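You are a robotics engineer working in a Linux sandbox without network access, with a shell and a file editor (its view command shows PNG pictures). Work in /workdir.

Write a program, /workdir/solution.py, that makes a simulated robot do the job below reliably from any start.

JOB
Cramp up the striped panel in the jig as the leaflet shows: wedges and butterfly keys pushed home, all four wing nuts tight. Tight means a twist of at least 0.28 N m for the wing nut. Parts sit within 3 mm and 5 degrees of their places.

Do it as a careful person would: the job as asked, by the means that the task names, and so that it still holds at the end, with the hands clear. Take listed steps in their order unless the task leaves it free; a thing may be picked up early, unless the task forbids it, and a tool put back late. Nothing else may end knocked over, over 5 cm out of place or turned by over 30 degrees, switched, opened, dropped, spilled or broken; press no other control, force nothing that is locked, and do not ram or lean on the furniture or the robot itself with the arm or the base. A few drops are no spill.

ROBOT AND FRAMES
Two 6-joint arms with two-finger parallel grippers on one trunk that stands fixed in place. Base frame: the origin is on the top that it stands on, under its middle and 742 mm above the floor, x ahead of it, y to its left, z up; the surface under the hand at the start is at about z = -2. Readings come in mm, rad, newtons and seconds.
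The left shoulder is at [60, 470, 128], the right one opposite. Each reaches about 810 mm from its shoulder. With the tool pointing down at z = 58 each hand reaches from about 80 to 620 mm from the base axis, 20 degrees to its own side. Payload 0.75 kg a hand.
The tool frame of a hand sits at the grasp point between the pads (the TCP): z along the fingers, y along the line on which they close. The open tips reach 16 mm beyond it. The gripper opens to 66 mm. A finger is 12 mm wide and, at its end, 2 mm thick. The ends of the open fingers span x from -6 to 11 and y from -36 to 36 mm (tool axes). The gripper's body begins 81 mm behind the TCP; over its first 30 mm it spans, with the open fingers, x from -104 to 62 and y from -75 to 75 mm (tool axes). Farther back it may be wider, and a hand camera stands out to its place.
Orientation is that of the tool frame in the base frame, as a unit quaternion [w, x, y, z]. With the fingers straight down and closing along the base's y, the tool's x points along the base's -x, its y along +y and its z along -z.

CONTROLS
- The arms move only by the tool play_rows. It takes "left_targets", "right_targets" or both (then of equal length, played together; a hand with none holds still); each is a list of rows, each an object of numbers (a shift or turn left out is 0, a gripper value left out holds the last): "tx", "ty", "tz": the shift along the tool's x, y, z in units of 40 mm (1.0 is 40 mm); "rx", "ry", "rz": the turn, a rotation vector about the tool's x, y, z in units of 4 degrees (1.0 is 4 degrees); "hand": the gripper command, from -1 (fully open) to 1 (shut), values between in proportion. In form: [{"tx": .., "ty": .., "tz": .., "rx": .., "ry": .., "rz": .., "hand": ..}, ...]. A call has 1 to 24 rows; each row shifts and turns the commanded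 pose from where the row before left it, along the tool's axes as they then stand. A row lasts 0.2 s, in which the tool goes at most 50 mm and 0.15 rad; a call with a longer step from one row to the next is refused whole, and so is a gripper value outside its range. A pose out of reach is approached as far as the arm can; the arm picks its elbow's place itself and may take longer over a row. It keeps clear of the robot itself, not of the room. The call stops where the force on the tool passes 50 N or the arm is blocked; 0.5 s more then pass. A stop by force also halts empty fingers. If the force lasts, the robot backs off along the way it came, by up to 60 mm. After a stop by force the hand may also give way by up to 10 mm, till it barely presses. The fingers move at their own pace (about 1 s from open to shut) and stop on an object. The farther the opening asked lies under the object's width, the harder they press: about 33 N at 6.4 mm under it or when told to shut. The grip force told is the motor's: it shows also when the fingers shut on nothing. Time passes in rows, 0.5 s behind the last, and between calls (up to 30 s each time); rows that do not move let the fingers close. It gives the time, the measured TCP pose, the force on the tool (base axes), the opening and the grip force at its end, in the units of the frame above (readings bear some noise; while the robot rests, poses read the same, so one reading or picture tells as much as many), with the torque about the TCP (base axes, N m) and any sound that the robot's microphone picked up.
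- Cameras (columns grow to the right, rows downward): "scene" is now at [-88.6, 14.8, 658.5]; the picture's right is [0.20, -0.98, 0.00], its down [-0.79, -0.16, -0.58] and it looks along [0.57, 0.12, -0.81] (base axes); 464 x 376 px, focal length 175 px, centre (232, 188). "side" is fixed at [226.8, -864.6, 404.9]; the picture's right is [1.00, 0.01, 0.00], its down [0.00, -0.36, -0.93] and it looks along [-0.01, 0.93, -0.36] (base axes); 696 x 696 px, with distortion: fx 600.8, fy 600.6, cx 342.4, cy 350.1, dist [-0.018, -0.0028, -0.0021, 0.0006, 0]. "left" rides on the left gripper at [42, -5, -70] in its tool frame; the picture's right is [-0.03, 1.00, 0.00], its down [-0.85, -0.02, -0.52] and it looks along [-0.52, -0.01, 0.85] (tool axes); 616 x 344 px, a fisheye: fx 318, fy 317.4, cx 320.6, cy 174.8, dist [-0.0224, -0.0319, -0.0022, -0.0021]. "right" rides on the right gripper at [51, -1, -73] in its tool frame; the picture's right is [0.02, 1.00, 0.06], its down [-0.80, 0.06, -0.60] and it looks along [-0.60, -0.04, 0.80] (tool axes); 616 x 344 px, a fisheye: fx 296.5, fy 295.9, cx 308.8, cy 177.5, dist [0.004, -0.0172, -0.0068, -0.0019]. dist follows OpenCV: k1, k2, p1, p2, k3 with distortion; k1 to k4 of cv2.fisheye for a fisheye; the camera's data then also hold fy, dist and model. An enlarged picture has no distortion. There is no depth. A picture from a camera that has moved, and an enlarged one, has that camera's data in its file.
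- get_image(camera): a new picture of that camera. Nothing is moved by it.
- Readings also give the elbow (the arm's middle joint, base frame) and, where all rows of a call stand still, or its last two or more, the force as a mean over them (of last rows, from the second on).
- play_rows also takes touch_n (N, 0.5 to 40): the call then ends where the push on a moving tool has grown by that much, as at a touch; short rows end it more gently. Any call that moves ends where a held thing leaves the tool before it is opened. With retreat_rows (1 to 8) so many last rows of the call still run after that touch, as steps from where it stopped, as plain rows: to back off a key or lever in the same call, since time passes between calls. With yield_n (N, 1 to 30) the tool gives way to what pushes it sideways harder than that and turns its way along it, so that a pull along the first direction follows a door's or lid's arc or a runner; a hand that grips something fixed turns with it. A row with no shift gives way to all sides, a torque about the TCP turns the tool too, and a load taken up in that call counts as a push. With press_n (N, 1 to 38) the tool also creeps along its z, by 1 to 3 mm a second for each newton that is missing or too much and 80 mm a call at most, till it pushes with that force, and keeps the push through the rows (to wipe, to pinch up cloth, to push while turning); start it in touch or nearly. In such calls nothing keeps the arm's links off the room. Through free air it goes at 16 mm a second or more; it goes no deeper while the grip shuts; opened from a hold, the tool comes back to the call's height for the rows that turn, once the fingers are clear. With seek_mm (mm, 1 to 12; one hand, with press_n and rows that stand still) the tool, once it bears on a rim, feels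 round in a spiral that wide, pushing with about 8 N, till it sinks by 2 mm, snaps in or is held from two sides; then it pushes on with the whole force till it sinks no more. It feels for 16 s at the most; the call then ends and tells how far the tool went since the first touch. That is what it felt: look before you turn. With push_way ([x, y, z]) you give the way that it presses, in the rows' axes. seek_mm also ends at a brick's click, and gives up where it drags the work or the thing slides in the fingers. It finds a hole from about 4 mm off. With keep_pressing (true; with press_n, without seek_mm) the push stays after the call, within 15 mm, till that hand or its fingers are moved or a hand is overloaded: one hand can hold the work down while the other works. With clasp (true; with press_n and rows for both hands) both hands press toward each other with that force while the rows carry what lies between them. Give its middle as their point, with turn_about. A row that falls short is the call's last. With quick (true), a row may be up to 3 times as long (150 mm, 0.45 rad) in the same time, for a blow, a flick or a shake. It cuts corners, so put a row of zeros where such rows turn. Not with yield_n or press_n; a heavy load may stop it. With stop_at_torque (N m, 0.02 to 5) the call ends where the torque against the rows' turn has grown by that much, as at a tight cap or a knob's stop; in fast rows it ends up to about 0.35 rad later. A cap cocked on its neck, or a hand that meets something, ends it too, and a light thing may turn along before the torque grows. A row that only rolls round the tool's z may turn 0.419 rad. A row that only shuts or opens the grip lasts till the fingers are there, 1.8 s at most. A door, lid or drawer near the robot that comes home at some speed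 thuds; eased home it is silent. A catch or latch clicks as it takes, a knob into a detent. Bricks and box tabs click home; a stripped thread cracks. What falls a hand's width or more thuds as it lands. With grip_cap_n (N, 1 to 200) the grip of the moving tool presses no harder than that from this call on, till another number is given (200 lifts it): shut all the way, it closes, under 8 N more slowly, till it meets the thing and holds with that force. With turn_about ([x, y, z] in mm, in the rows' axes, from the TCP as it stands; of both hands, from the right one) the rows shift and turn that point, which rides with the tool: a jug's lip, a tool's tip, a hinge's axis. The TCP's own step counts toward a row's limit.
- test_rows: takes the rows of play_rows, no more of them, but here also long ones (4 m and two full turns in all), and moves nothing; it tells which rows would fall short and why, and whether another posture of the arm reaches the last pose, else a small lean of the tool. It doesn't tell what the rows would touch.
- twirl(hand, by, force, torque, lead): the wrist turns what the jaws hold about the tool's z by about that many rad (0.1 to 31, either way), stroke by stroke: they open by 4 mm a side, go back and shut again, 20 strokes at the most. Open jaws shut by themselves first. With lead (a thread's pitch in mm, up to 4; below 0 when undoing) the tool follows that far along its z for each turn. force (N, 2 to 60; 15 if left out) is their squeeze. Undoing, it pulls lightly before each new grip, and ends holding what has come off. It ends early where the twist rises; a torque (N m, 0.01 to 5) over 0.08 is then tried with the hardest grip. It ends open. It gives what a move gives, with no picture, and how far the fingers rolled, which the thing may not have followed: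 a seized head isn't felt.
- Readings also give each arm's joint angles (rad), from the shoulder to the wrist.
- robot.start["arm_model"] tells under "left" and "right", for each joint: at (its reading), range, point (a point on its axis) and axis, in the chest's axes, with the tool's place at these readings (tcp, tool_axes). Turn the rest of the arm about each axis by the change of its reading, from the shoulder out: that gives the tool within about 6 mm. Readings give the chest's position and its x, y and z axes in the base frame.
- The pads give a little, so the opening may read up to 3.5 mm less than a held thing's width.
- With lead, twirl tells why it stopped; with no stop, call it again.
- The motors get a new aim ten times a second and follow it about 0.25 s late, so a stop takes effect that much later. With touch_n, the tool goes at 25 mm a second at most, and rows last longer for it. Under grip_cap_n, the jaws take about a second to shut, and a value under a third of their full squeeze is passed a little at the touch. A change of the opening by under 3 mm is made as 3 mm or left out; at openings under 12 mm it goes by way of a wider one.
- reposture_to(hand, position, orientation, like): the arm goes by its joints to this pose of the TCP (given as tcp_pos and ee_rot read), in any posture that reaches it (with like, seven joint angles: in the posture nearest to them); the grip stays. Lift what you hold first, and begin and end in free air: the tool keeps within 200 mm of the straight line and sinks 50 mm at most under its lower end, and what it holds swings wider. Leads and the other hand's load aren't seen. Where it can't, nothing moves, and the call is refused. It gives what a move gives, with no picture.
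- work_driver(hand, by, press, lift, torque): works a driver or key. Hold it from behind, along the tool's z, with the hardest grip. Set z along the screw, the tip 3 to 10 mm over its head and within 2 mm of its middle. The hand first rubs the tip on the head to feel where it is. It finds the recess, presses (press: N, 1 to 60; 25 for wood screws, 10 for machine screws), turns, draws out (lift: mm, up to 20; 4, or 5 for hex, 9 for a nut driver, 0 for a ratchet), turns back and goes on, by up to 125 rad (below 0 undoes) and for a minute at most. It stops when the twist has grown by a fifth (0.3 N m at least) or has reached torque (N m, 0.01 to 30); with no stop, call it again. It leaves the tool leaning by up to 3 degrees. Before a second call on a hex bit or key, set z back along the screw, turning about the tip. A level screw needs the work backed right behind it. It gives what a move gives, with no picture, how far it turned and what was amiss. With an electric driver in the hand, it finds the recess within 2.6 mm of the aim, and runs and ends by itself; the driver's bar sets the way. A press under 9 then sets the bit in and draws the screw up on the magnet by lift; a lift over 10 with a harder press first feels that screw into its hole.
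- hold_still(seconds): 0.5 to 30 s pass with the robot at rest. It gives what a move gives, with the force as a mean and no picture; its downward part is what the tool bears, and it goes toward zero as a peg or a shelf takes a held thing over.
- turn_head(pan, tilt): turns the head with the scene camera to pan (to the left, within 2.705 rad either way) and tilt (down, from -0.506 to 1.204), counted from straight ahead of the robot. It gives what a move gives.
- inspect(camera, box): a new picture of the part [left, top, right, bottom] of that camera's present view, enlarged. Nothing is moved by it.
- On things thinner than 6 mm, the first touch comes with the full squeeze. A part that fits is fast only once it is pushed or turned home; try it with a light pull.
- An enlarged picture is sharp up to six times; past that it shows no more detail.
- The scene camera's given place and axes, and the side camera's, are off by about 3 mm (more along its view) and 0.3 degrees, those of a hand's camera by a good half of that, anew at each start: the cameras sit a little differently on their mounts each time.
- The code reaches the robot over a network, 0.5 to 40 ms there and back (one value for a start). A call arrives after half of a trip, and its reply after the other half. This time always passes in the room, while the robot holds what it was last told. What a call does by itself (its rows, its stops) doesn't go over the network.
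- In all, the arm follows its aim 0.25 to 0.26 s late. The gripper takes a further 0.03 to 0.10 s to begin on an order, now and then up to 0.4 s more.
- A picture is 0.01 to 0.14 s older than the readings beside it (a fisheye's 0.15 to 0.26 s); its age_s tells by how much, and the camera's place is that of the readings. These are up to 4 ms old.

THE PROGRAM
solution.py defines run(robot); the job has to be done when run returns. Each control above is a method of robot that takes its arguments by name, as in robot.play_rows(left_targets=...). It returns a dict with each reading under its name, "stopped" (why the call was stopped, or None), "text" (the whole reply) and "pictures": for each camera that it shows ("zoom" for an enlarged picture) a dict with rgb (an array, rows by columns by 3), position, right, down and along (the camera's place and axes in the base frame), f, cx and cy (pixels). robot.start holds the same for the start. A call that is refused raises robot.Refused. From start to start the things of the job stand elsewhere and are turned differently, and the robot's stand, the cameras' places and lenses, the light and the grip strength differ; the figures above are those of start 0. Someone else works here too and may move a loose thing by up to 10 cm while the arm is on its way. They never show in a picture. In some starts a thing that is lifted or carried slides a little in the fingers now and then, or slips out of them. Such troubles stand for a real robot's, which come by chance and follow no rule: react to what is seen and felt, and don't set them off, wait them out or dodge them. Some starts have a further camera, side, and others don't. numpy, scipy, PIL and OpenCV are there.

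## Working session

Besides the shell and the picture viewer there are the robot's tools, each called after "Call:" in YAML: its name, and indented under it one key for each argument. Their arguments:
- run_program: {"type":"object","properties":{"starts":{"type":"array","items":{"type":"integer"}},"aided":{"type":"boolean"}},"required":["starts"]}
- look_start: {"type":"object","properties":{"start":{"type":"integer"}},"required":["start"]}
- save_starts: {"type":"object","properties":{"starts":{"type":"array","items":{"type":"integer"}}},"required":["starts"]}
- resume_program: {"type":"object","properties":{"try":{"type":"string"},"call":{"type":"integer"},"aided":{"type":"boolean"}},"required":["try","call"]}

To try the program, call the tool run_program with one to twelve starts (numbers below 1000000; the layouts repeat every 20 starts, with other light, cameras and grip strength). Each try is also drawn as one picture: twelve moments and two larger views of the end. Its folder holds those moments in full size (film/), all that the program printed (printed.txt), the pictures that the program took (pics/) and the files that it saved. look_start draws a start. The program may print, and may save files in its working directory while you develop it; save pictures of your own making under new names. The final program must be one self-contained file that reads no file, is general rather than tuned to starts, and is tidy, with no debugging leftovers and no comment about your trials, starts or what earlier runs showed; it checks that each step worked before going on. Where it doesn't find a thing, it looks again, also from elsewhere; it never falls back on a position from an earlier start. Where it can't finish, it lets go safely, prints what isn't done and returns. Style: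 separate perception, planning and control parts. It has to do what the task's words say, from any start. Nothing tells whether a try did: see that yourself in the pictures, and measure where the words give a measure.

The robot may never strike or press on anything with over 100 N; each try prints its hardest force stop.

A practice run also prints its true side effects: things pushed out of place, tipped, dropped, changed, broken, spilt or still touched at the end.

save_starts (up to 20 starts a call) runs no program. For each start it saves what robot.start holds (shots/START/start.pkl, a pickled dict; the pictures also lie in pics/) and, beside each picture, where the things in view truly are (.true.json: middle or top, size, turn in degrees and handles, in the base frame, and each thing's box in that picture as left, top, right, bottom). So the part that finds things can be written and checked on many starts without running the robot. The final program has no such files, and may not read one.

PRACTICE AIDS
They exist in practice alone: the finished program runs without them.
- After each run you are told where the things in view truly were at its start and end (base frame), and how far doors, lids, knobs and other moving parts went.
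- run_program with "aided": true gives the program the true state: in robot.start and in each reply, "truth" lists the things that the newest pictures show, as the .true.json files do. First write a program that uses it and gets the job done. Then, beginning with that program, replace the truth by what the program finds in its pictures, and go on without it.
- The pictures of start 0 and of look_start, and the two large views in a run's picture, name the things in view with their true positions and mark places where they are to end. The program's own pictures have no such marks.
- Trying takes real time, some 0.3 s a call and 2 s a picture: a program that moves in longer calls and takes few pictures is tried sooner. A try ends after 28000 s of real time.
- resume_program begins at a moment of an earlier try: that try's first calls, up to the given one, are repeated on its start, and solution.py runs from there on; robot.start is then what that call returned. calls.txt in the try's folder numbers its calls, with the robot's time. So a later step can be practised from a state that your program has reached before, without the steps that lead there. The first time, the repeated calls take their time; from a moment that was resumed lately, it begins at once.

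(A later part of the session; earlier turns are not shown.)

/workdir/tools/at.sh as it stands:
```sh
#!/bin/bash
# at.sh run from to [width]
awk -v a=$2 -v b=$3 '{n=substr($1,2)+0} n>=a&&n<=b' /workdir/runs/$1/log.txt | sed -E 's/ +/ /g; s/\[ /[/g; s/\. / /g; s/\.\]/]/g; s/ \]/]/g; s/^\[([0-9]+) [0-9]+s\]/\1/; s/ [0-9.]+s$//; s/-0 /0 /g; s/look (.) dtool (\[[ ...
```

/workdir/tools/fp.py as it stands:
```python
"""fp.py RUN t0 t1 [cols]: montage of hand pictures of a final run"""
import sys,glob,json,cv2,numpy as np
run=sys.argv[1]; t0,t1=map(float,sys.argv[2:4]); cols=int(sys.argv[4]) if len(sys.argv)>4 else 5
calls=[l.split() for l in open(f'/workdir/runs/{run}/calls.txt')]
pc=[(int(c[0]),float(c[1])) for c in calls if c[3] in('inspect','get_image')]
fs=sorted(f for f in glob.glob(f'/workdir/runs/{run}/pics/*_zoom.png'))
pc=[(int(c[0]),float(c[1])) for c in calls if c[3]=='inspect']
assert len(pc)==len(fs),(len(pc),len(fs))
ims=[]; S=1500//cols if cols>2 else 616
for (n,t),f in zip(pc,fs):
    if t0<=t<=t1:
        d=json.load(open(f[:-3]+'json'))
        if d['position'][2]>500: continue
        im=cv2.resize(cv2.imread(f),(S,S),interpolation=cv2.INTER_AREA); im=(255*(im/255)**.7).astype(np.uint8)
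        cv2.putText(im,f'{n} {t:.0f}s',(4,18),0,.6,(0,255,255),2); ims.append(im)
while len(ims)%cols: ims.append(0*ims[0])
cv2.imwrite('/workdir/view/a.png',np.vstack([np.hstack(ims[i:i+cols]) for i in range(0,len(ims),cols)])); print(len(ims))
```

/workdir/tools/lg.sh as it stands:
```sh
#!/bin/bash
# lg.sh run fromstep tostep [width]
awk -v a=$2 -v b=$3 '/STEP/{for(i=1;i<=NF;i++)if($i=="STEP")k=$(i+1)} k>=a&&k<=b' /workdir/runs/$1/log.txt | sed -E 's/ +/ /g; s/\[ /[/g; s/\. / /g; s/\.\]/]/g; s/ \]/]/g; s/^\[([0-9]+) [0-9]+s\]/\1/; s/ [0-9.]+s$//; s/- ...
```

View /workdir/view/b.png

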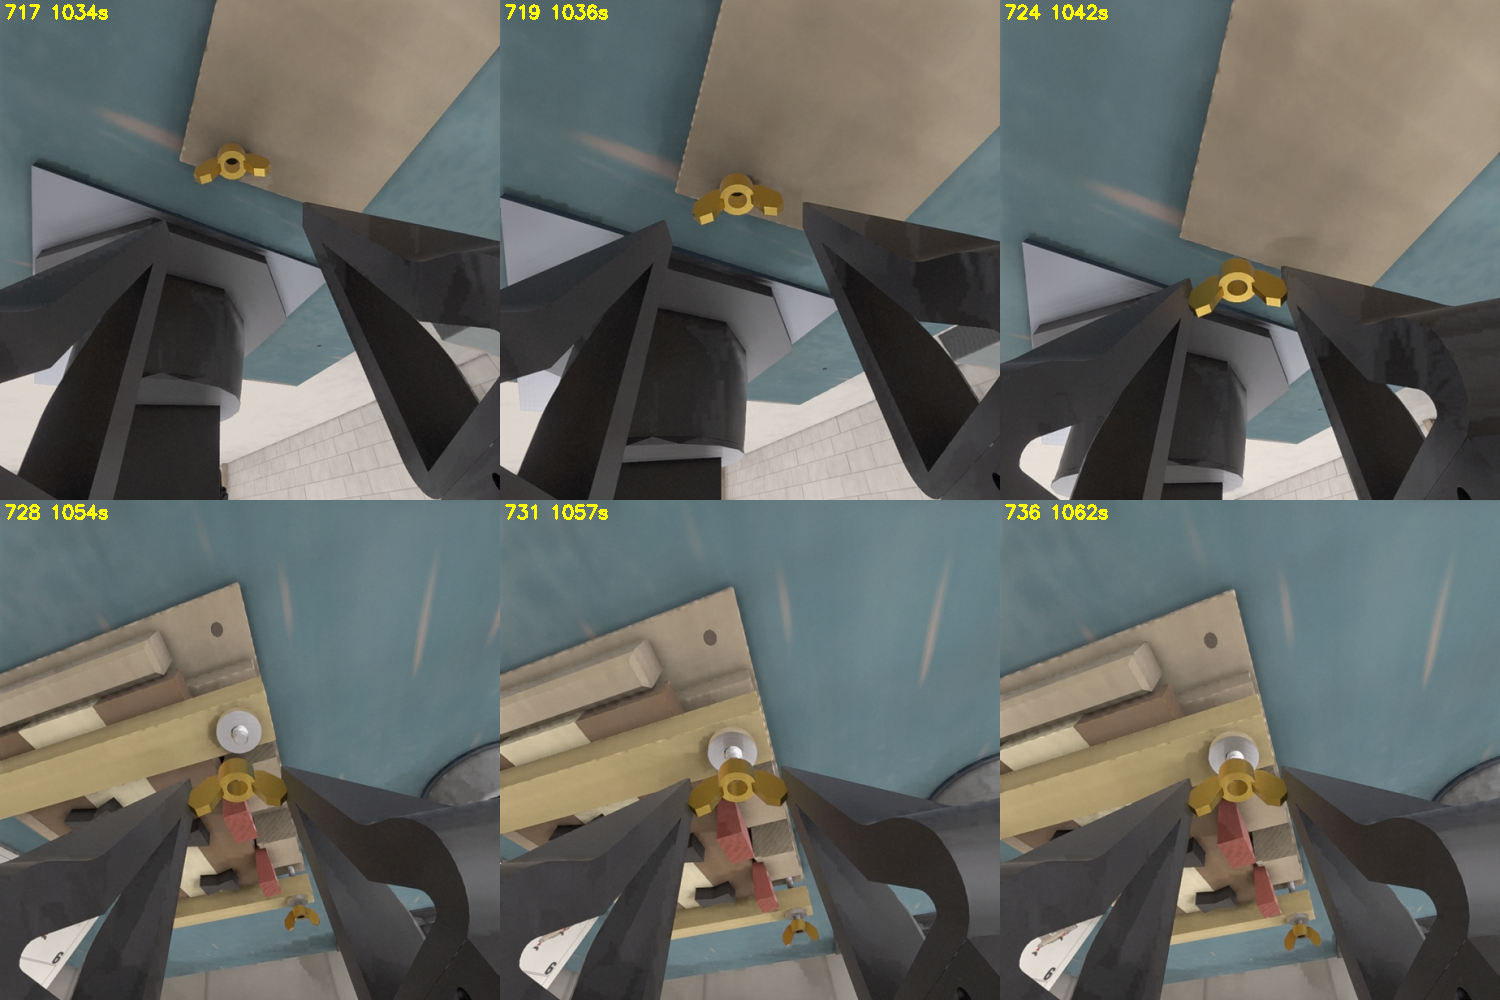

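```bash
cd /workdir && sed -n '760,$p' runs/044_start166/calls.txt | awk '{printf "%s:%s%s ", $1,$2,substr($4,1,1)}'; python tools/fp.py 044_start166 1075 1300 6
```

```text
760:1112.3i 761:1114.1p 762:1114.5i 763:1116.2p 764:1117.5p 765:1119.5p 766:1119.8i 767:1122.8p 768:1123.2i 769:1125.0p 770:1126.5p 771:1128.0p 772:1129.8p 773:1136.7p 774:1137.6p 775:1143.1p 776:1143.8p 777:1144.2i 778:1146.5p 779:1151.9p 780:1151.9g 781:1151.9i 782:1151.9i 783:1151.9i 784:1152.0i 785:1152.0i 786:1152.0i 787:1152.0i 788:1152.0i 789:1152.0i 790:1152.0i 791:1152.0i 792:1152.0i 793:1167.4p 794:1167.8i 795:1168.5i 796:1180.9p 797:1181.3i 798:1182.1i 799:1197.1p 800:1201.6p 801:1202.0i 802:1203.8p 803:1204.2i 804:1205.8p 805:1206.7p 806:1207.6p 807:1208.5p 808:1210.0p 809:1211.3p 810:1213.3p 811:1218.9p 812:1222.6p 813:1222.6g 814:1222.6i 815:1222.6i 816:1222.7i 817:1222.7i 818:1222.7i 819:1222.7i 820:1222.7i 821:1222.7i 822:1222.7i 823:1222.7i 824:1222.8i 825:1222.8i 826:1238.2p 827:1238.5i 828:1239.3i 829:1251.1p 830:1251.5i 831:1252.3i 832:1264.5p 833:1268.6p 834:1268.6g 835:1268.6i 836:1268.7i 837:1268.7i 838:1268.7i 839:1268.7i 840:1268.7i 841:1268.7i 842:1268.7i 843:1268.7i 844:1268.8i 845:1268.8i 846:1268.8i 24
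```

View /workdir/view/a.png

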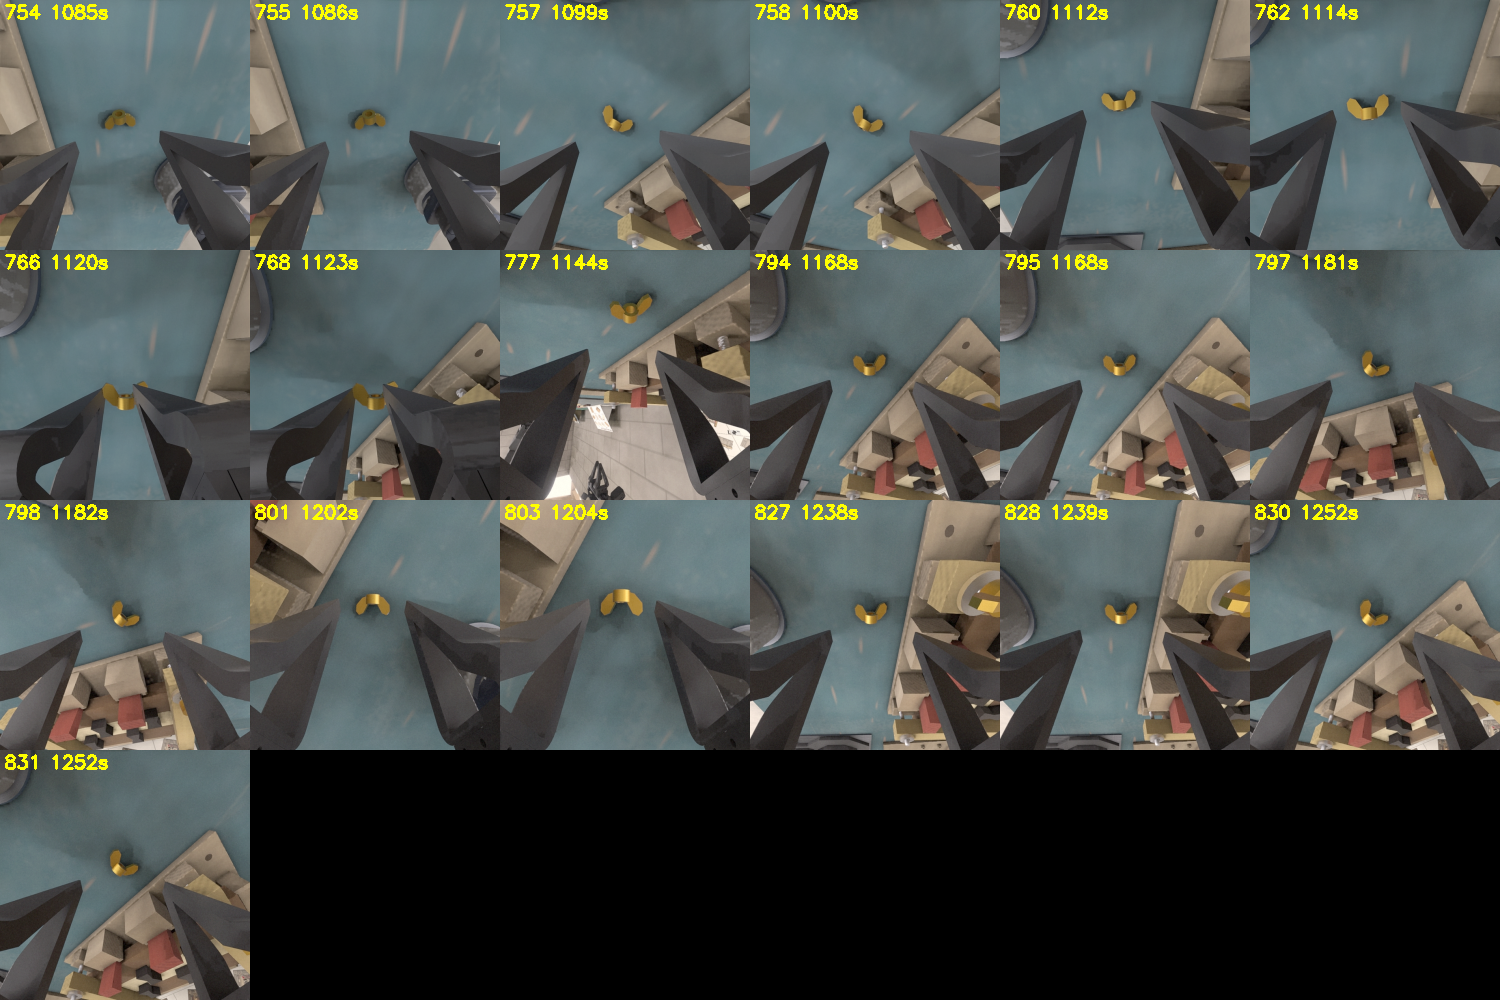

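```bash
cd /workdir && cp solution.py /tmp/dev_last26.py && cat > solution.py <<'E'
import cv2
def run(robot):
    print(robot.start["text"][:900])
    print(robot.start["stopped"])
    p = robot.inspect(camera="right", box=[88, 40, 528, 200])["pictures"]["zoom"]
E
```

```text
(no output)
```

Call:
resume_program:
  try: "044_start166"
  call: 737

```text
start 166: the program ran to its end; ended at 1064 s after 1 calls; force stops 0; side effects: none; picture: runs/046_start166/film.png
truly, at the start (base frame, mm): dark stave middle [257.0, 272.0, 6.0], turned -123.0 degrees; light stave middle [137.0, 262.0, 6.0], turned -103.0 degrees; dark stave middle [392.0, 283.0, 6.0], turned -112.0 degrees; butterfly key middle [542.0, 144.0, 8.0], turned -57.0 degrees; butterfly key middle [556.0, 218.0, 8.0], turned -115.0 degrees; butterfly key middle [559.0, 265.0, 8.0], turned -83.0 degrees; butterfly key middle [515.0, 323.0, 8.0], turned -68.0 degrees; clamping bar middle [276.0, -269.0, 8.0], turned -8.0 degrees; clamping bar middle [373.0, -352.0, 8.0], turned -9.0 degrees; red wedge middle [455.0, -429.0, 41.0], turned -83.0 degrees; red wedge middle [462.0, -494.0, 41.0], turned 96.0 degrees; thick washer middle [345.0, -442.0, 17.0], turned 80.0 degrees; thick washer middle [352.0, -506.0, 17.0], turned 104.0 degrees; thick washer middle [399.0, -436.0, 17.0], turned -89.0 degrees; thick washer middle [407.0, -500.0, 17.0], turned -89.0 degrees; wing nut middle [223.0, -454.0, 17.0], turned -56.0 degrees
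truly, at the end (base frame, mm): dark stave middle [271.0, -70.0, 38.0], turned -90.0 degrees; light stave middle [321.0, -70.0, 38.0], turned 90.0 degrees; dark stave middle [370.0, -70.0, 38.0], turned 90.0 degrees; butterfly key middle [295.0, -91.0, 50.0], turned -90.0 degrees; butterfly key middle [296.0, -8.0, 50.0], turned -90.0 degrees; butterfly key middle [345.0, -132.0, 50.0], turned 90.0 degrees; butterfly key middle [345.0, -49.0, 50.0], turned -90.0 degrees; clamping bar middle [321.0, -178.0, 59.0], turned 0.0 degrees; clamping bar middle [319.0, 36.0, 59.0], turned -1.0 degrees; red wedge middle [241.0, -25.0, 50.0], turned -90.0 degrees; red wedge middle [241.0, -116.0, 50.0], turned 90.0 degrees; thick washer middle [220.0, -177.0, 73.0], turned -106.0 degrees; thick washer middle [421.0, -177.0, 73.0], turned 98.0 degrees; thick washer middle [219.0, 36.0, 73.0], turned 82.0 degrees; thick washer middle [422.0, 36.0, 73.0], turned -61.0 degrees; wing nut middle [114.0, -93.0, 3.0], turned 9.0 degrees
time_s: 1064.4
left_tcp_pos: [322.1, 449.0, 290.2]
left_ee_rot: [-0.004, -0.009, 1.0, -0.008]
left_ft_force: [2.7, 0.1, 2.2]
left_moment: [-0.1, 0.11, -0.03]
left_finger_gap: 42.1
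left_grasp_force: 0.1
left_joint angles: [0.066, -0.295, 0.0, 1.672, 0.016, 1.772, 0.087]
left_elbow: [30.1, 472.1, 431.8]
right_tcp_pos: [218.5, -178.0, 103.7]
right_ee_rot: [0.091, -0.65, 0.752, 0.061]
right_ft_force: [-0.6, -0.4, -1.2]
right_moment: [0.04, -0.05, -0.04]
right_finger_gap: 0.0
right_grasp_force: 26.1
right_joint angles: [1.04, -0.124, 0.0, 2.159, 0.073, 0.897, -0.426]
right_elbow: [71.0, -451.0, 432.9]
right joints allow a turn about the tool's z of: [3.491, -2.618]
chest position: [0.2, 0.0, 128.0]
chest axes: [[1.0, 0.0, 0.0], [0.0, 1.0, 0.0], [0.0, 0.0, 1.0]]
head pan, tilt: [-0.002, 0.998]
stopped in row 6 (right hand): the held thing left the tool; the commanded pose is now the measured o
stopped in row 6 (right hand): the held thing left the tool; the commanded pose is now the measured one
```

```bash
cd /workdir && cp /tmp/dev_last26.py solution.py && ls runs/*/log.txt | wc -l; for r in runs/03[7-9]* runs/04[0-5]*; do [ -f $r/log.txt ] && awk -v r=$(basename $r) '/ STEP /{s=$3} /TROUBLE/{print r, "step", s, $0}' $r/log.txt; done | cut -c1-140 | grep -v "045_start163" | head -70; grep -n "class Seat" -A32 src/c_parts.py; grep -n "def nut_pieces" -A8 src/c_parts.py; grep -n "def finger_pieces" -A12 src/c_parts.py
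```

```text
109
037_start122 step STEP [303 464s] TROUBLE the key is not where it was
037_start123 step STEP [100 144s] TROUBLE the dark stave is not where it was
037_start124 step STEP [700 1137s] TROUBLE the nut can't be brought to its place
037_start126 step STEP [326 497s] TROUBLE the key is not where it was
037_start129 step STEP [202 311s] TROUBLE the key is not where it was
037_start130 step STEP [237 332s] TROUBLE the key is not where it was
037_start131 step STEP [48 43s] TROUBLE the left arm was stopped: stopped in row 5 (left hand): the held thing left the tool; the commanded 
037_start132 step STEP [549 881s] TROUBLE the right arm was stopped: stopped in row 8 (right hand): the held thing left the tool; the comman
037_start134 step STEP [507 800s] TROUBLE something is in the left hand's way
037_start134 step STEP [551 861s] TROUBLE something is in the left hand's way
037_start134 step STEP [594 924s] TROUBLE something is in the left hand's way
037_start134 step STEP [630 984s] TROUBLE the washer is not where it was
037_start134 step STEP [714 1094s] TROUBLE something is in the left hand's way
037_start134 step STEP [764 1158s] TROUBLE something is in the right hand's way
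038_start133 step STEP [360 528s] TROUBLE the key is not in its place
041_start136 step STEP [39 27s] TROUBLE the dark stave is not where it was
041_start138 step STEP [71 88s] TROUBLE the light stave is not where it was
041_start139 step STEP [340 524s] TROUBLE the left arm was stopped: stopped in row 6 (left hand): the held thing left the tool; the commande
041_start141 step STEP [76 88s] TROUBLE the light stave is not where it was
041_start147 step STEP [313 498s] TROUBLE the key is not where it was
041_start148 step STEP [122 196s] TROUBLE the dark stave is not where it was
041_start148 step STEP [494 770s] TROUBLE no hand can get at the washer
041_start150 step STEP [39 26s] TROUBLE the dark stave is not where it was
042_start143 step STEP [355 572s] TROUBLE the key is not where it was
042_start143 step STEP [381 596s] TROUBLE the key is not in the fingers
042_start144 step STEP [417 660s] TROUBLE the bar is not where it was
042_start149 step STEP [607 919s] TROUBLE the nut is not where it was
042_start149 step STEP [622 926s] TROUBLE no hand can have a look
042_start149 step STEP [754 1262s] TROUBLE no loose nut is to be seen
042_start149 step STEP [769 1269s] TROUBLE no hand can have a look
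042_start149 step STEP [828 1481s] TROUBLE no loose nut is to be seen
042_start149 step STEP [850 1518s] TROUBLE no hand can have a look
042_start149 step STEP [901 1687s] TROUBLE no loose nut is to be seen
042_start149 step STEP [916 1699s] TROUBLE no hand can have a look
042_start149 step STEP [916 1699s] TROUBLE no hand can have a look
042_start149 step STEP [968 1880s] TROUBLE no loose nut is to be seen
042_start149 step STEP [982 1889s] TROUBLE no hand can have a look
042_start149 step STEP [988 1909s] TROUBLE no hand can have a look
042_start151 step STEP [39 31s] TROUBLE the dark stave is not where it was
042_start157 step STEP [319 477s] TROUBLE the key is not where it was
152:class Seat:
153-    """A place in the jig, and the part that has been put there."""
154-
155-    SLACK = {"wedge": (3, 3, 24), "key": (3, 3, 11), "bar": (3, 3, 4), "washer": (3, 3, 4), "nut": (2, 2, 11)}
156-
157-    def __init__(self, jig, kind, place, yaw=0.0, lean=0.0):
158-        self.jig, self.kind, self.thing = jig, kind, None
159-        self.pose = jig.pose @ pose(np.multiply(place, jig.scale), -lean * Y) @ flat(0, 0, 0, yaw)
160-
161-    @property
162-    def offset(self):
163-        """How far the part is off, along the jig's axes."""
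164-        return (self.thing.place - self.pose[:3, 3]) @ self.jig.pose[:3, :3]
165-
166-    def holds(self, thing):
167-        """Whether a thing is in this place, though maybe not yet home."""
168-        off = (thing.place - self.pose[:3, 3]) @ self.jig.pose[:3, :3]
169-        lean = angle(thing.pose[:3, 2], self.pose[:3, 2])
170-        return (np.abs(off) < self.SLACK.get(self.kind, (20, 4, 6))).all() and lean < 6 * DEG
171-
172-
173-def far_side(jig):
174-    """Along the jig's y, the side that lies farthest from the nearer arm: the staves are pushed there."""
175-    return -np.copysign(1, jig.place[1] * jig.pose[1, 1])
176-
177-
178-def seats_of(jig):
179-    """The seats of the staves, wedges, keys, bars, washers and nuts, in the leaflet's order."""
180-    quarter, flush = np.pi / 2, 0.4 * far_side(jig)
181-    studs = [(x, y) for y in (STUD_Y, -STUD_Y) for x in (STUD_X, -STUD_X)]
182-    return ([Seat(jig, STAVES[row % 2], (FENCE - (row + 0.5) * STAVE_WIDTH, flush, RAIL_TOP), -quarter if row else quarter)
183-             for row in range(3)],
184-            [Seat(jig, "wedge", (-81.4, y, WEDGE_HOME), quarter, WEDGE_LEAN) for y in (SLOT_Y, -SLOT_Y)],
57:def nut_pieces():
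58-    wing = [(6, 1), (12, 3), (19, 11), (19.5, 18), (16, 22), (11, 20), (6, 11)]
59-    return ([[turned(0, 0, [(0, 8), (10, 8)]), turned(0, 0, [(0, 4.3), (10, 4.3)])]]
60-            + [[[(s * x, y, z) for x, z in wing for y in (-2, 2)]] for s in (1, -1)])
61-
62-
63-def finger_pieces(side):
64-    """A finger in tool axes, with the inner edge of its tip at y = 0."""
65-    def slab(outline):
63:def finger_pieces(side):
64-    """A finger in tool axes, with the inner edge of its tip at y = 0."""
65-    def slab(outline):
66-        return [(x, side * y, z) for x, z, outer in outline for y in (0.104 * (14.2 - z), outer)]
67-
68-    waist = [(-20.6, -40, 25.8), (20.2, -40, 25.8)]
69-    knuckle = [(x, z, 25.8) for x, z in ((27.2, -47.6), (28.7, -52.4), (27.2, -57.2), (20, -81), (-20, -81), (-25.4, -53))]
70-    return [[slab([(-0.5, 14.2, 1.45), (9.5, 14.2, 1.45)] + waist)], [slab(waist + knuckle)]]
71-
72-
73-def hand_pieces():
74-    """The gripper's body, its bracket and the hand camera, in tool axes."""
75-    return [[box(-38, 38, -75, 75, -125, -81)], [box(36, 66, -20, 20, -100, -60)],
```

```bash
cd /workdir && sed -n '/^class Eyes/,$p' src/f_eyes.py; grep -n '"nut"' src/c_parts.py; grep -n "RESTS\b" -A8 src/c_parts.py | head -30
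```

```text
class Eyes:
    """Takes pictures and keeps the scene and the arms' calibrations true to them."""

    def __init__(self, robot, arms):
        self.robot = robot
        for pan, tilt in ((0.0, 1.0), (0.15, 0.9), (-0.15, 1.1)):
            robot.turn_head(pan=pan, tilt=tilt)
            with contextlib.suppress(Trouble, ValueError):
                self.scene = Scene(self.panorama(), [arm.kinematics.shoulder for arm in arms])
                return
        raise Trouble("the jig is not to be seen")

    def panorama(self):
        """The scene camera's view of the table, put together from enlarged tiles."""
        whole = self.robot.get_image(camera="scene")["pictures"]["scene"]["rgb"]
        high, wide = whole.shape[0] // 4, whole.shape[1] // 4
        rows, first = [], None
        for top in range(high // 2, 3 * high, high):
            rows.append([])
            for left in range(0, 4 * wide, wide):
                tile = self.robot.inspect(camera="scene", box=[left, top, left + wide, top + high])["pictures"]["zoom"]
                gain = whole[top:top + high, left:left + wide].mean((0, 1)) / tile["rgb"].mean((0, 1))
                rows[-1].append((tile["rgb"] * gain).clip(0, 255).astype(np.uint8))
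                first = first or tile
        return View(dict(first, rgb=np.vstack([np.hstack(row) for row in rows])), Frame(camera_pose(first)))

    @staticmethod
    def find_fingers(arm):
        """Finds how the hand camera sits from where it sees the fingers."""
        doubt = np.diag(np.square([2, 1.5, 2, 0.003, 0.003, 0.003]))
        for gap in (66, 24):
            arm.set_gap(gap)
            view = arm.picture(170)
            view.covers = []
            fit = Fit([view], arm.fingers, {arm.mount: doubt}, spacing=3,
                      only=lambda points: apply(inv(arm.tool.pose), points)[:, 2] > -39).solve(6)
            if fit.support()[0] > 0.35:
                doubt = fit.covariance
            else:
                fit.undo()

    def look(self, arm, unsure=None, row=120):
        """Looks with the hand camera and tells which things it bears out, and how well.

        unsure maps things whose poses are in doubt to their spreads.
        """
        view, unsure = arm.picture(row), unsure or {}
        near = [thing for thing in self.scene.things if thing is not arm.held
                and np.linalg.norm(thing.middle - arm.tip) < 170 + thing.shape.hull.radius]
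        others = near + [arm.held] * bool(arm.held)
        doubts = {arm.tool: arm.calibration.doubt(arm.joints)}
        doubts.update({thing: [0.7, 0.7, 0.1, 0, 0, 1 / thing.size.max()] for thing in near if thing.kind != "jig"})
        doubts.update(unsure)
        joint = Fit([view], near, doubts, others)
        Fit([view], near, {arm.tool: doubts[arm.tool]}, others, spacing=7).solve(5, 1600)
        seen = self._see_held(view, arm, near)
        for thing, doubt in unsure.items():
            Fit([view], [thing], {thing: doubt}, others).solve()
        joint.trace()
        joint.refine((2.5, 1.5, 1, 0.8, 0.7))
        supports = {thing: joint.support(thing) for thing in near}
        standing = {thing: share for thing, (share, count) in supports.items() if share * count > 0.38 * count + 3}
        if sum(np.prod(supports[thing]) for thing in standing) < 20:
            joint.undo()
            return seen
        joint.state = [now if frame in standing or frame is arm.tool else before
                       for frame, now, before in zip(joint.frames, joint.state, joint.start)]
        arm.calibration.learn(arm.joints, arm.tool.pose, joint.covariance[:6, :6])
        return seen | standing

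    def seek(self, arm, kind, guesses):
        """Looks with the hand camera for a part, near these poses or lying anyhow; gives the best (support, thing)."""
        self.look(arm)
        view, scene = arm.picture(), self.scene
        things = [Thing(kind, scene.scale, guess) for guess in guesses]
        if not Thing(kind, scene.scale).long:
            things += scene.strays(view, kind, 3, arm.tip, 110)
        fits = [(scene.locate(view, thing) - 0.18 * thing.long, thing) for thing in things]
        return max(fits, key=lambda fit: fit[0], default=(0.0, None))

    @staticmethod
    def _see_held(view, arm, others):
        for width in (1, 3) if arm.holding else ():
            doubt = spread(arm.held.local, pose(FINGERTIP), np.array([2, 0.7, 2, 0.02, 0.05, 0.03]) * width)
            fit = Fit([view], [arm.held], {arm.held: doubt}, others, spacing=3).solve(4 * width)
            if fit.support()[0] > 0.4:
                return {arm.held: fit.support()[0]}
            fit.undo()
        return {}
14:PARTS = {"dark stave": 2, "light stave": 1, "wedge": 2, "key": 4, "bar": 2, "washer": 4, "nut": 4}
17:         "bar": [Z, Y], "washer": [Z], "nut": [Z, (0, 2, -1), Y, (1, 3, 0), (-1, 3, 0)]}
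19:             "washer": 45 * DEG, "nut": 33 * DEG}
107:    "nut": nut_pieces(),
113:    return Shape(PIECES[kind], scale, spacing=0.5 if kind in ("key", "washer", "nut") else 1.0)
155:    SLACK = {"wedge": (3, 3, 24), "key": (3, 3, 11), "bar": (3, 3, 4), "washer": (3, 3, 4), "nut": (2, 2, 11)}
189:            [Seat(jig, "nut", (x, y, WASHER_TOP)) for x, y in studs])
16:RESTS = {"dark stave": [Z, Y, -Y], "light stave": [Z, Y], "wedge": [(0, 1, 0.07), X], "key": [Z, X, Y, -Z],
17-         "bar": [Z, Y], "washer": [Z], "nut": [Z, (0, 2, -1), Y, (1, 3, 0), (-1, 3, 0)]}
18-SAFE_LEAN = {"dark stave": 55 * DEG, "light stave": 55 * DEG, "key": 30 * DEG, "bar": 44 * DEG,
19-             "washer": 45 * DEG, "nut": 33 * DEG}
20-FINGERTIP = np.array([4.0, 0.0, 15.0])
21-
22-
23-def jig_pieces():
24-    pieces = [[box(-124.9, 124.9, -164.9, 164.9, 0, 12)],
```

```bash
cd /workdir && tools/lg.sh 045_start161 8 16 | grep -E "STEP|CHECK|bear|TROUBLE" | cut -c1-130 | tail -48; ls runs/044_start161/film; sed -n '370,460p' runs/044_start161/calls.txt | awk '{printf "%s:%s%s ", $1,$2,substr($4,1,1)}'
```

```text
328 STEP 10 push_home [('key', array([-26., -22]))] real 510
343 bear [0 0 -3] off [-0.2 0.8 0.4] [-0.1 0.1 0.1] F [1.7 -6.9 10.6] gap 34.8
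363 bear [0 0 -3] off [-0.7 0.3 0] [-0.2 0 -0.1] F [0.2 -1.7 5.4] gap 34.8
364 bear [0 0 -3.5] off [-0.3 1.1 -0.1] [-0.2 -0.1 -0.1] F [1.9 3.2 6.1] gap 34.8
365 bear [0 0 -4] off [-1.5 -0.3 -0.1] [-0.2 -0.1 -0.1] F [-4.7 -5.6 4.8] gap 34.8
367 bear [0 0 -1] off [0.1 0 6.5] [0.1 -0.2 0.2] F [1.1 -0.7 15.9] gap 34.8
368 bear [0 0 -4] off [-0.4 0.5 6] [0.2 -0.4 -0] F [-3.8 -4.9 17.1] gap 34.8
369 bear [0 0 -8] off [0.8 0.1 2.3] [0.1 -0.2 0.1] F [3 2 15.5] gap 34.8
370 bear [0 0 -21] off [-0.8 -0.6 -0.1] [-0.1 0 0.1] F [3 5 21.1] gap 34.8
371 bear [0 0 -2] off [0 -0.1 -0] [0 0 -0] F [0.3 -0.7 7.4] gap 34.8
374 CHECK key [-0.4 -0.1 0.2] 0.1
374 STEP 11 push_home [('key', array([-26., 65]))] real 595
393 bear [0 0 -3] off [-0.6 1.8 1.1] [0 0 0.3] F [0.9 0.5 9.2] gap 34.8
394 bear [0 0 -3.5] off [0.3 1.5 -0.9] [-0.4 -0.5 0.1] F [-5.3 10.6 3.6] gap 34.8
395 bear [0 0 -4] off [-0.7 -0.3 -1.3] [-0.3 0 0] F [3.8 -8.3 5.2] gap 34.8
397 bear [0 0 -1] off [0.2 0.1 6.6] [-0.2 0.4 -0.1] F [3.7 -2.9 10.3] gap 34.8
398 bear [0 0 -4] off [-0.2 0.6 6.1] [0.2 0.4 0] F [-2.8 5.7 12.3] gap 34.8
399 bear [0 0 -8] off [0.7 0.3 5.2] [0.1 0.3 0.1] F [-0.2 0 14] gap 34.8
400 bear [0 0 -12] off [-0.5 0.2 4.4] [0 0.2 0.1] F [-2.2 2.2 18.3] gap 34.8
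401 bear [0 0 -16] off [0.1 1.1 3.6] [-0.2 0.1 -0] F [-3.8 6.8 19.4] gap 34.8
402 bear [0 0 -21] off [-1 0.2 2.5] [-0.2 0 -0] F [4.4 -8.7 23.9] gap 34.8
403 bear [0 0 -2] off [0 -0.1 -0.3] [-0.1 0.1 0] F [1.3 -2.5 5.9] gap 34.8
406 CHECK key [-0.6 0 2.6] 0.4
412 bear [0 0 -18] off [-2.6 2.8 -0.8] [-0.5 -0.7 0] F [0.2 1.6 19.4] gap 0.0
413 bear [0 0 -0] off [-1 -0.9 -1.9] [-0.2 -0.1 0.1] F [1.9 -3.6 -5] gap 0.0
415 CHECK key [-1.2 -2.3 0.8] 0.2
423 bear [0 0 -1] off [-0.5 0.3 0.9] [0.3 0 0.9] F [0.6 4.6 5.4] gap 35.3
424 bear [0 0 -4] off [-0.9 0.8 0.8] [0.1 0.1 0.6] F [1.7 6.5 12.4] gap 35.1
425 bear [0 0 -8] off [0.2 0.3 0.8] [-0.1 0.3 0.5] F [2.1 4.6 14.4] gap 35.1
426 bear [0 0 -12] off [-0.9 0.1 0.8] [0.1 0.3 0.4] F [-4.8 -7 15.4] gap 35.1
427 bear [0 0 -16] off [-0.1 0.7 0.4] [0.1 0.3 0.3] F [2.9 6.3 22.2] gap 35.1
428 bear [0 0 -21] off [-1 1 0.3] [0.1 0.3 0.3] F [-1.3 -1.4 22.3] gap 35.0
429 bear [0 0 -2] off [0 0.1 -0.1] [0 0.1 0] F [1.7 3.2 8.2] gap 35.0
432 CHECK key [-0.8 0.7 0.9] 0.1
432 STEP 12 push_home [('key', array([26., 22]))] real 705
434 CHECK key [0.4 0.2 0.3] 0.1
434 STEP 13 push_home [('key', array([26., -65]))] real 708
436 CHECK key [-0.3 0.1 0] 0.0
436 STEP 14 push_home [('key', array([-26., -22]))] real 711
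438 CHECK key [-0.3 0.2 0.3] 0.1
438 STEP 15 push_home [('key', array([-26., 65]))] real 713
440 CHECK key [-0.6 0.9 1.1] 0.1
440 STEP 16 <lambda> [('bar', array([-0., 112]))] real 716
468 bear [0 0 -3] off [-1.8 -0.5 -2.7] [-0.1 -0.3 -0.1] F [2.5 4.2 2.6] gap 26.0
469 bear [0 0 -1] off [-0.2 0.6 0.7] [0 0.1 0] F [3 6.7 4.3] gap 26.0
470 bear [0 0 -10] off [-1.1 0 0.5] [0 0.1 -0.1] F [-0.7 -1.9 10.5] gap 26.0
471 bear [0 0 -1] off [-0.1 -0.1 0] [-0.1 0 -0.1] F [-3.3 -8 -0.7] gap 26.0
474 CHECK bar [-0.2 -1.1 0] 0.1
00_0s.png
01_46s.png
02_82s.png
03_137s.png
04_197s.png
05_288s.png
06_407s.png
07_596s.png
08_684s.png
09_830s.png
10_976s.png
11_1137s.png
370:539.1p 371:540.8p 372:546.0p 373:551.4p 374:552.3p 375:552.7i 376:554.4p 377:554.8i 378:556.3p 379:557.2p 380:558.3p 381:560.2p 382:560.6i 383:566.2p 384:566.6i 385:568.4p 386:569.3p 387:569.7i 388:571.0p 389:571.9p 390:573.2p 391:574.1p 392:575.0p 393:575.4i 394:576.7p 395:577.6p 396:578.5p 397:578.9i 398:580.4p 399:581.7p 400:582.1i 401:583.7p 402:584.6p 403:585.9p 404:586.8p 405:587.7p 406:588.7p 407:589.1i 408:590.3p 409:591.6p 410:592.5p 411:593.4p 412:593.8i 413:595.3p 414:596.2p 415:597.1p 416:597.5i 417:598.7p 418:600.0p 419:600.4i 420:602.1p 421:603.0p 422:603.9p 423:604.3i 424:605.9p 425:606.8p 426:607.8p 427:608.1i 428:609.6p 429:611.0p 430:612.1p 431:613.4p 432:614.7p 433:616.2p 434:618.0p 435:618.4i 436:622.5p 437:626.3p 438:626.7i 439:628.4p 440:628.8i 441:630.3p 442:631.2p 443:632.4p 444:634.3p 445:634.7i 446:639.5p 447:639.9i 448:641.7p 449:642.1i 450:643.3p 451:644.2p 452:645.2p 453:646.1p 454:647.0p 455:647.4i 456:648.6p 457:650.2p 458:651.1p 459:652.0p 460:652.4i 
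```

```bash
cd /workdir && tools/at.sh 045_start161 404 440 150 | grep -v settle; python tools/show.py 045_start161 406 415 440 k=0.55 c=3
```

```text
404 gap 41.8 -> 41.6 0.0 N
406 l [0.3 0.2 0.1 0.1 0 0] jig 0.82/490 key 0.85/86 [-0.1 -0.5 0.3 0 0.1 -0] injig [-26.5 65.4 46.7 0 0.4 89.9]
406 CHECK key [-0.6 0 2.6] 0.4
406 way l [[300, -30, 115]]
408 l [0 0.6 0.6 0.1 0.1 0] jig 0.74/607
412 bear [0 0 -18] off [-2.6 2.8 -0.8] [-0.5 -0.7 0] F [0.2 1.6 19.4] gap 0.0
413 bear [0 0 -0] off [-1 -0.9 -1.9] [-0.2 -0.1 0.1] F [1.9 -3.6 -5] gap 0.0
415 l [0.2 0.4 0.5 0.1 0 0.1] jig 0.75/559 key 0.62/46 [-2.2 0.7 0 -0.1 -0.3 -0.3] injig [-27.2 63 44.9 0.2 0.2 89.8]
415 CHECK key [-1.2 -2.3 0.8] 0.2
415 way l [[320, 445, 290]]
416 way r [[299, -41, 113]]
418 r [-0.4 -0.2 0.3 0 -0.1 -0] jig 0.79/401 key 0.64/75 [3.1 -0.2 0 0 0 -0.7] injig [-27 66.3 44.9 0.2 0.2 89.1]
420 r [-0.4 -0.2 0.2 0.1 0 -0] jig 0.87/270 key 0.63/93 [-0.1 0.1 0 0 0 -0.2] injig [-27.1 66.2 45 0.2 0.2 88.9]
422 gap 0 -> 35.3 32.5 N
423 bear [0 0 -1] off [-0.5 0.3 0.9] [0.3 0 0.9] F [0.6 4.6 5.4] gap 35.3
424 bear [0 0 -4] off [-0.9 0.8 0.8] [0.1 0.1 0.6] F [1.7 6.5 12.4] gap 35.1
425 bear [0 0 -8] off [0.2 0.3 0.8] [-0.1 0.3 0.5] F [2.1 4.6 14.4] gap 35.1
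426 bear [0 0 -12] off [-0.9 0.1 0.8] [0.1 0.3 0.4] F [-4.8 -7 15.4] gap 35.1
427 bear [0 0 -16] off [-0.1 0.7 0.4] [0.1 0.3 0.3] F [2.9 6.3 22.2] gap 35.1
428 bear [0 0 -21] off [-1 1 0.3] [0.1 0.3 0.3] F [-1.3 -1.4 22.3] gap 35.0
429 bear [0 0 -2] off [0 0.1 -0.1] [0 0.1 0] F [1.7 3.2 8.2] gap 35.0
430 gap 42.0 -> 42.0 0.0 N
432 r [-0.4 0.1 0.1 0.1 0 0] jig 0.87/486 key 0.71/82 [0 0.1 0.7 -0.1 0.2 -0.1] injig [-26.7 66.2 44.9 0.1 -0.1 89.7]
432 CHECK key [-0.8 0.7 0.9] 0.1
432 STEP 12 push_home [('key', array([26., 22]))] real 705
432 way r [[348, -82, 102]]
434 r [0.3 -0.2 -0.2 -0.1 0 -0] jig 0.85/408 key 0.88/73 [0.1 0 0.1 0 -0.1 -0.1] injig [26.6 22.7 44.3 0.1 0 -89.8]
434 CHECK key [0.4 0.2 0.3] 0.1
434 STEP 13 push_home [('key', array([26., -65]))] real 708
434 way r [[344, -164, 102]]
436 r [-0.2 0 0.2 -0.1 0 0] jig 0.91/439 key 0.88/75 [0.1 -0.1 0 0 -0.1 0.1] injig [25.7 -64.5 44 0 0 -90.1]
436 CHECK key [-0.3 0.1 0] 0.0
436 STEP 14 push_home [('key', array([-26., -22]))] real 711
436 way r [[297, -122, 102]]
438 r [-0.2 -0.1 0.1 0.1 0 0] jig 0.82/366 key 0.86/74 [0 -0.1 0.2 -0.1 0.1 -0] injig [-26.2 -21.4 44.4 -0.1 0.1 89.9]
438 CHECK key [-0.3 0.2 0.3] 0.1
438 STEP 15 push_home [('key', array([-26., 65]))] real 713
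438 way r [[299, -39, 103]]
440 r [0 0.3 0 0.1 0 -0] jig 0.83/711 key 0.72/73 [-0.2 -0.4 0.2 -0.1 0.1 -0.6] injig [-26.6 66.3 45.2 0 -0.1 90.3]
440 CHECK key [-0.6 0.9 1.1] 0.1
440 STEP 16 <lambda> [('bar', array([-0., 112]))] real 716
440 HOP bar [359 -391 -2] [0 0 1] right cost 0 w 26 leans [12, 12] to [326 6 49] True
440 way r [[352, -390, 90], [352, -390, 69]]
```

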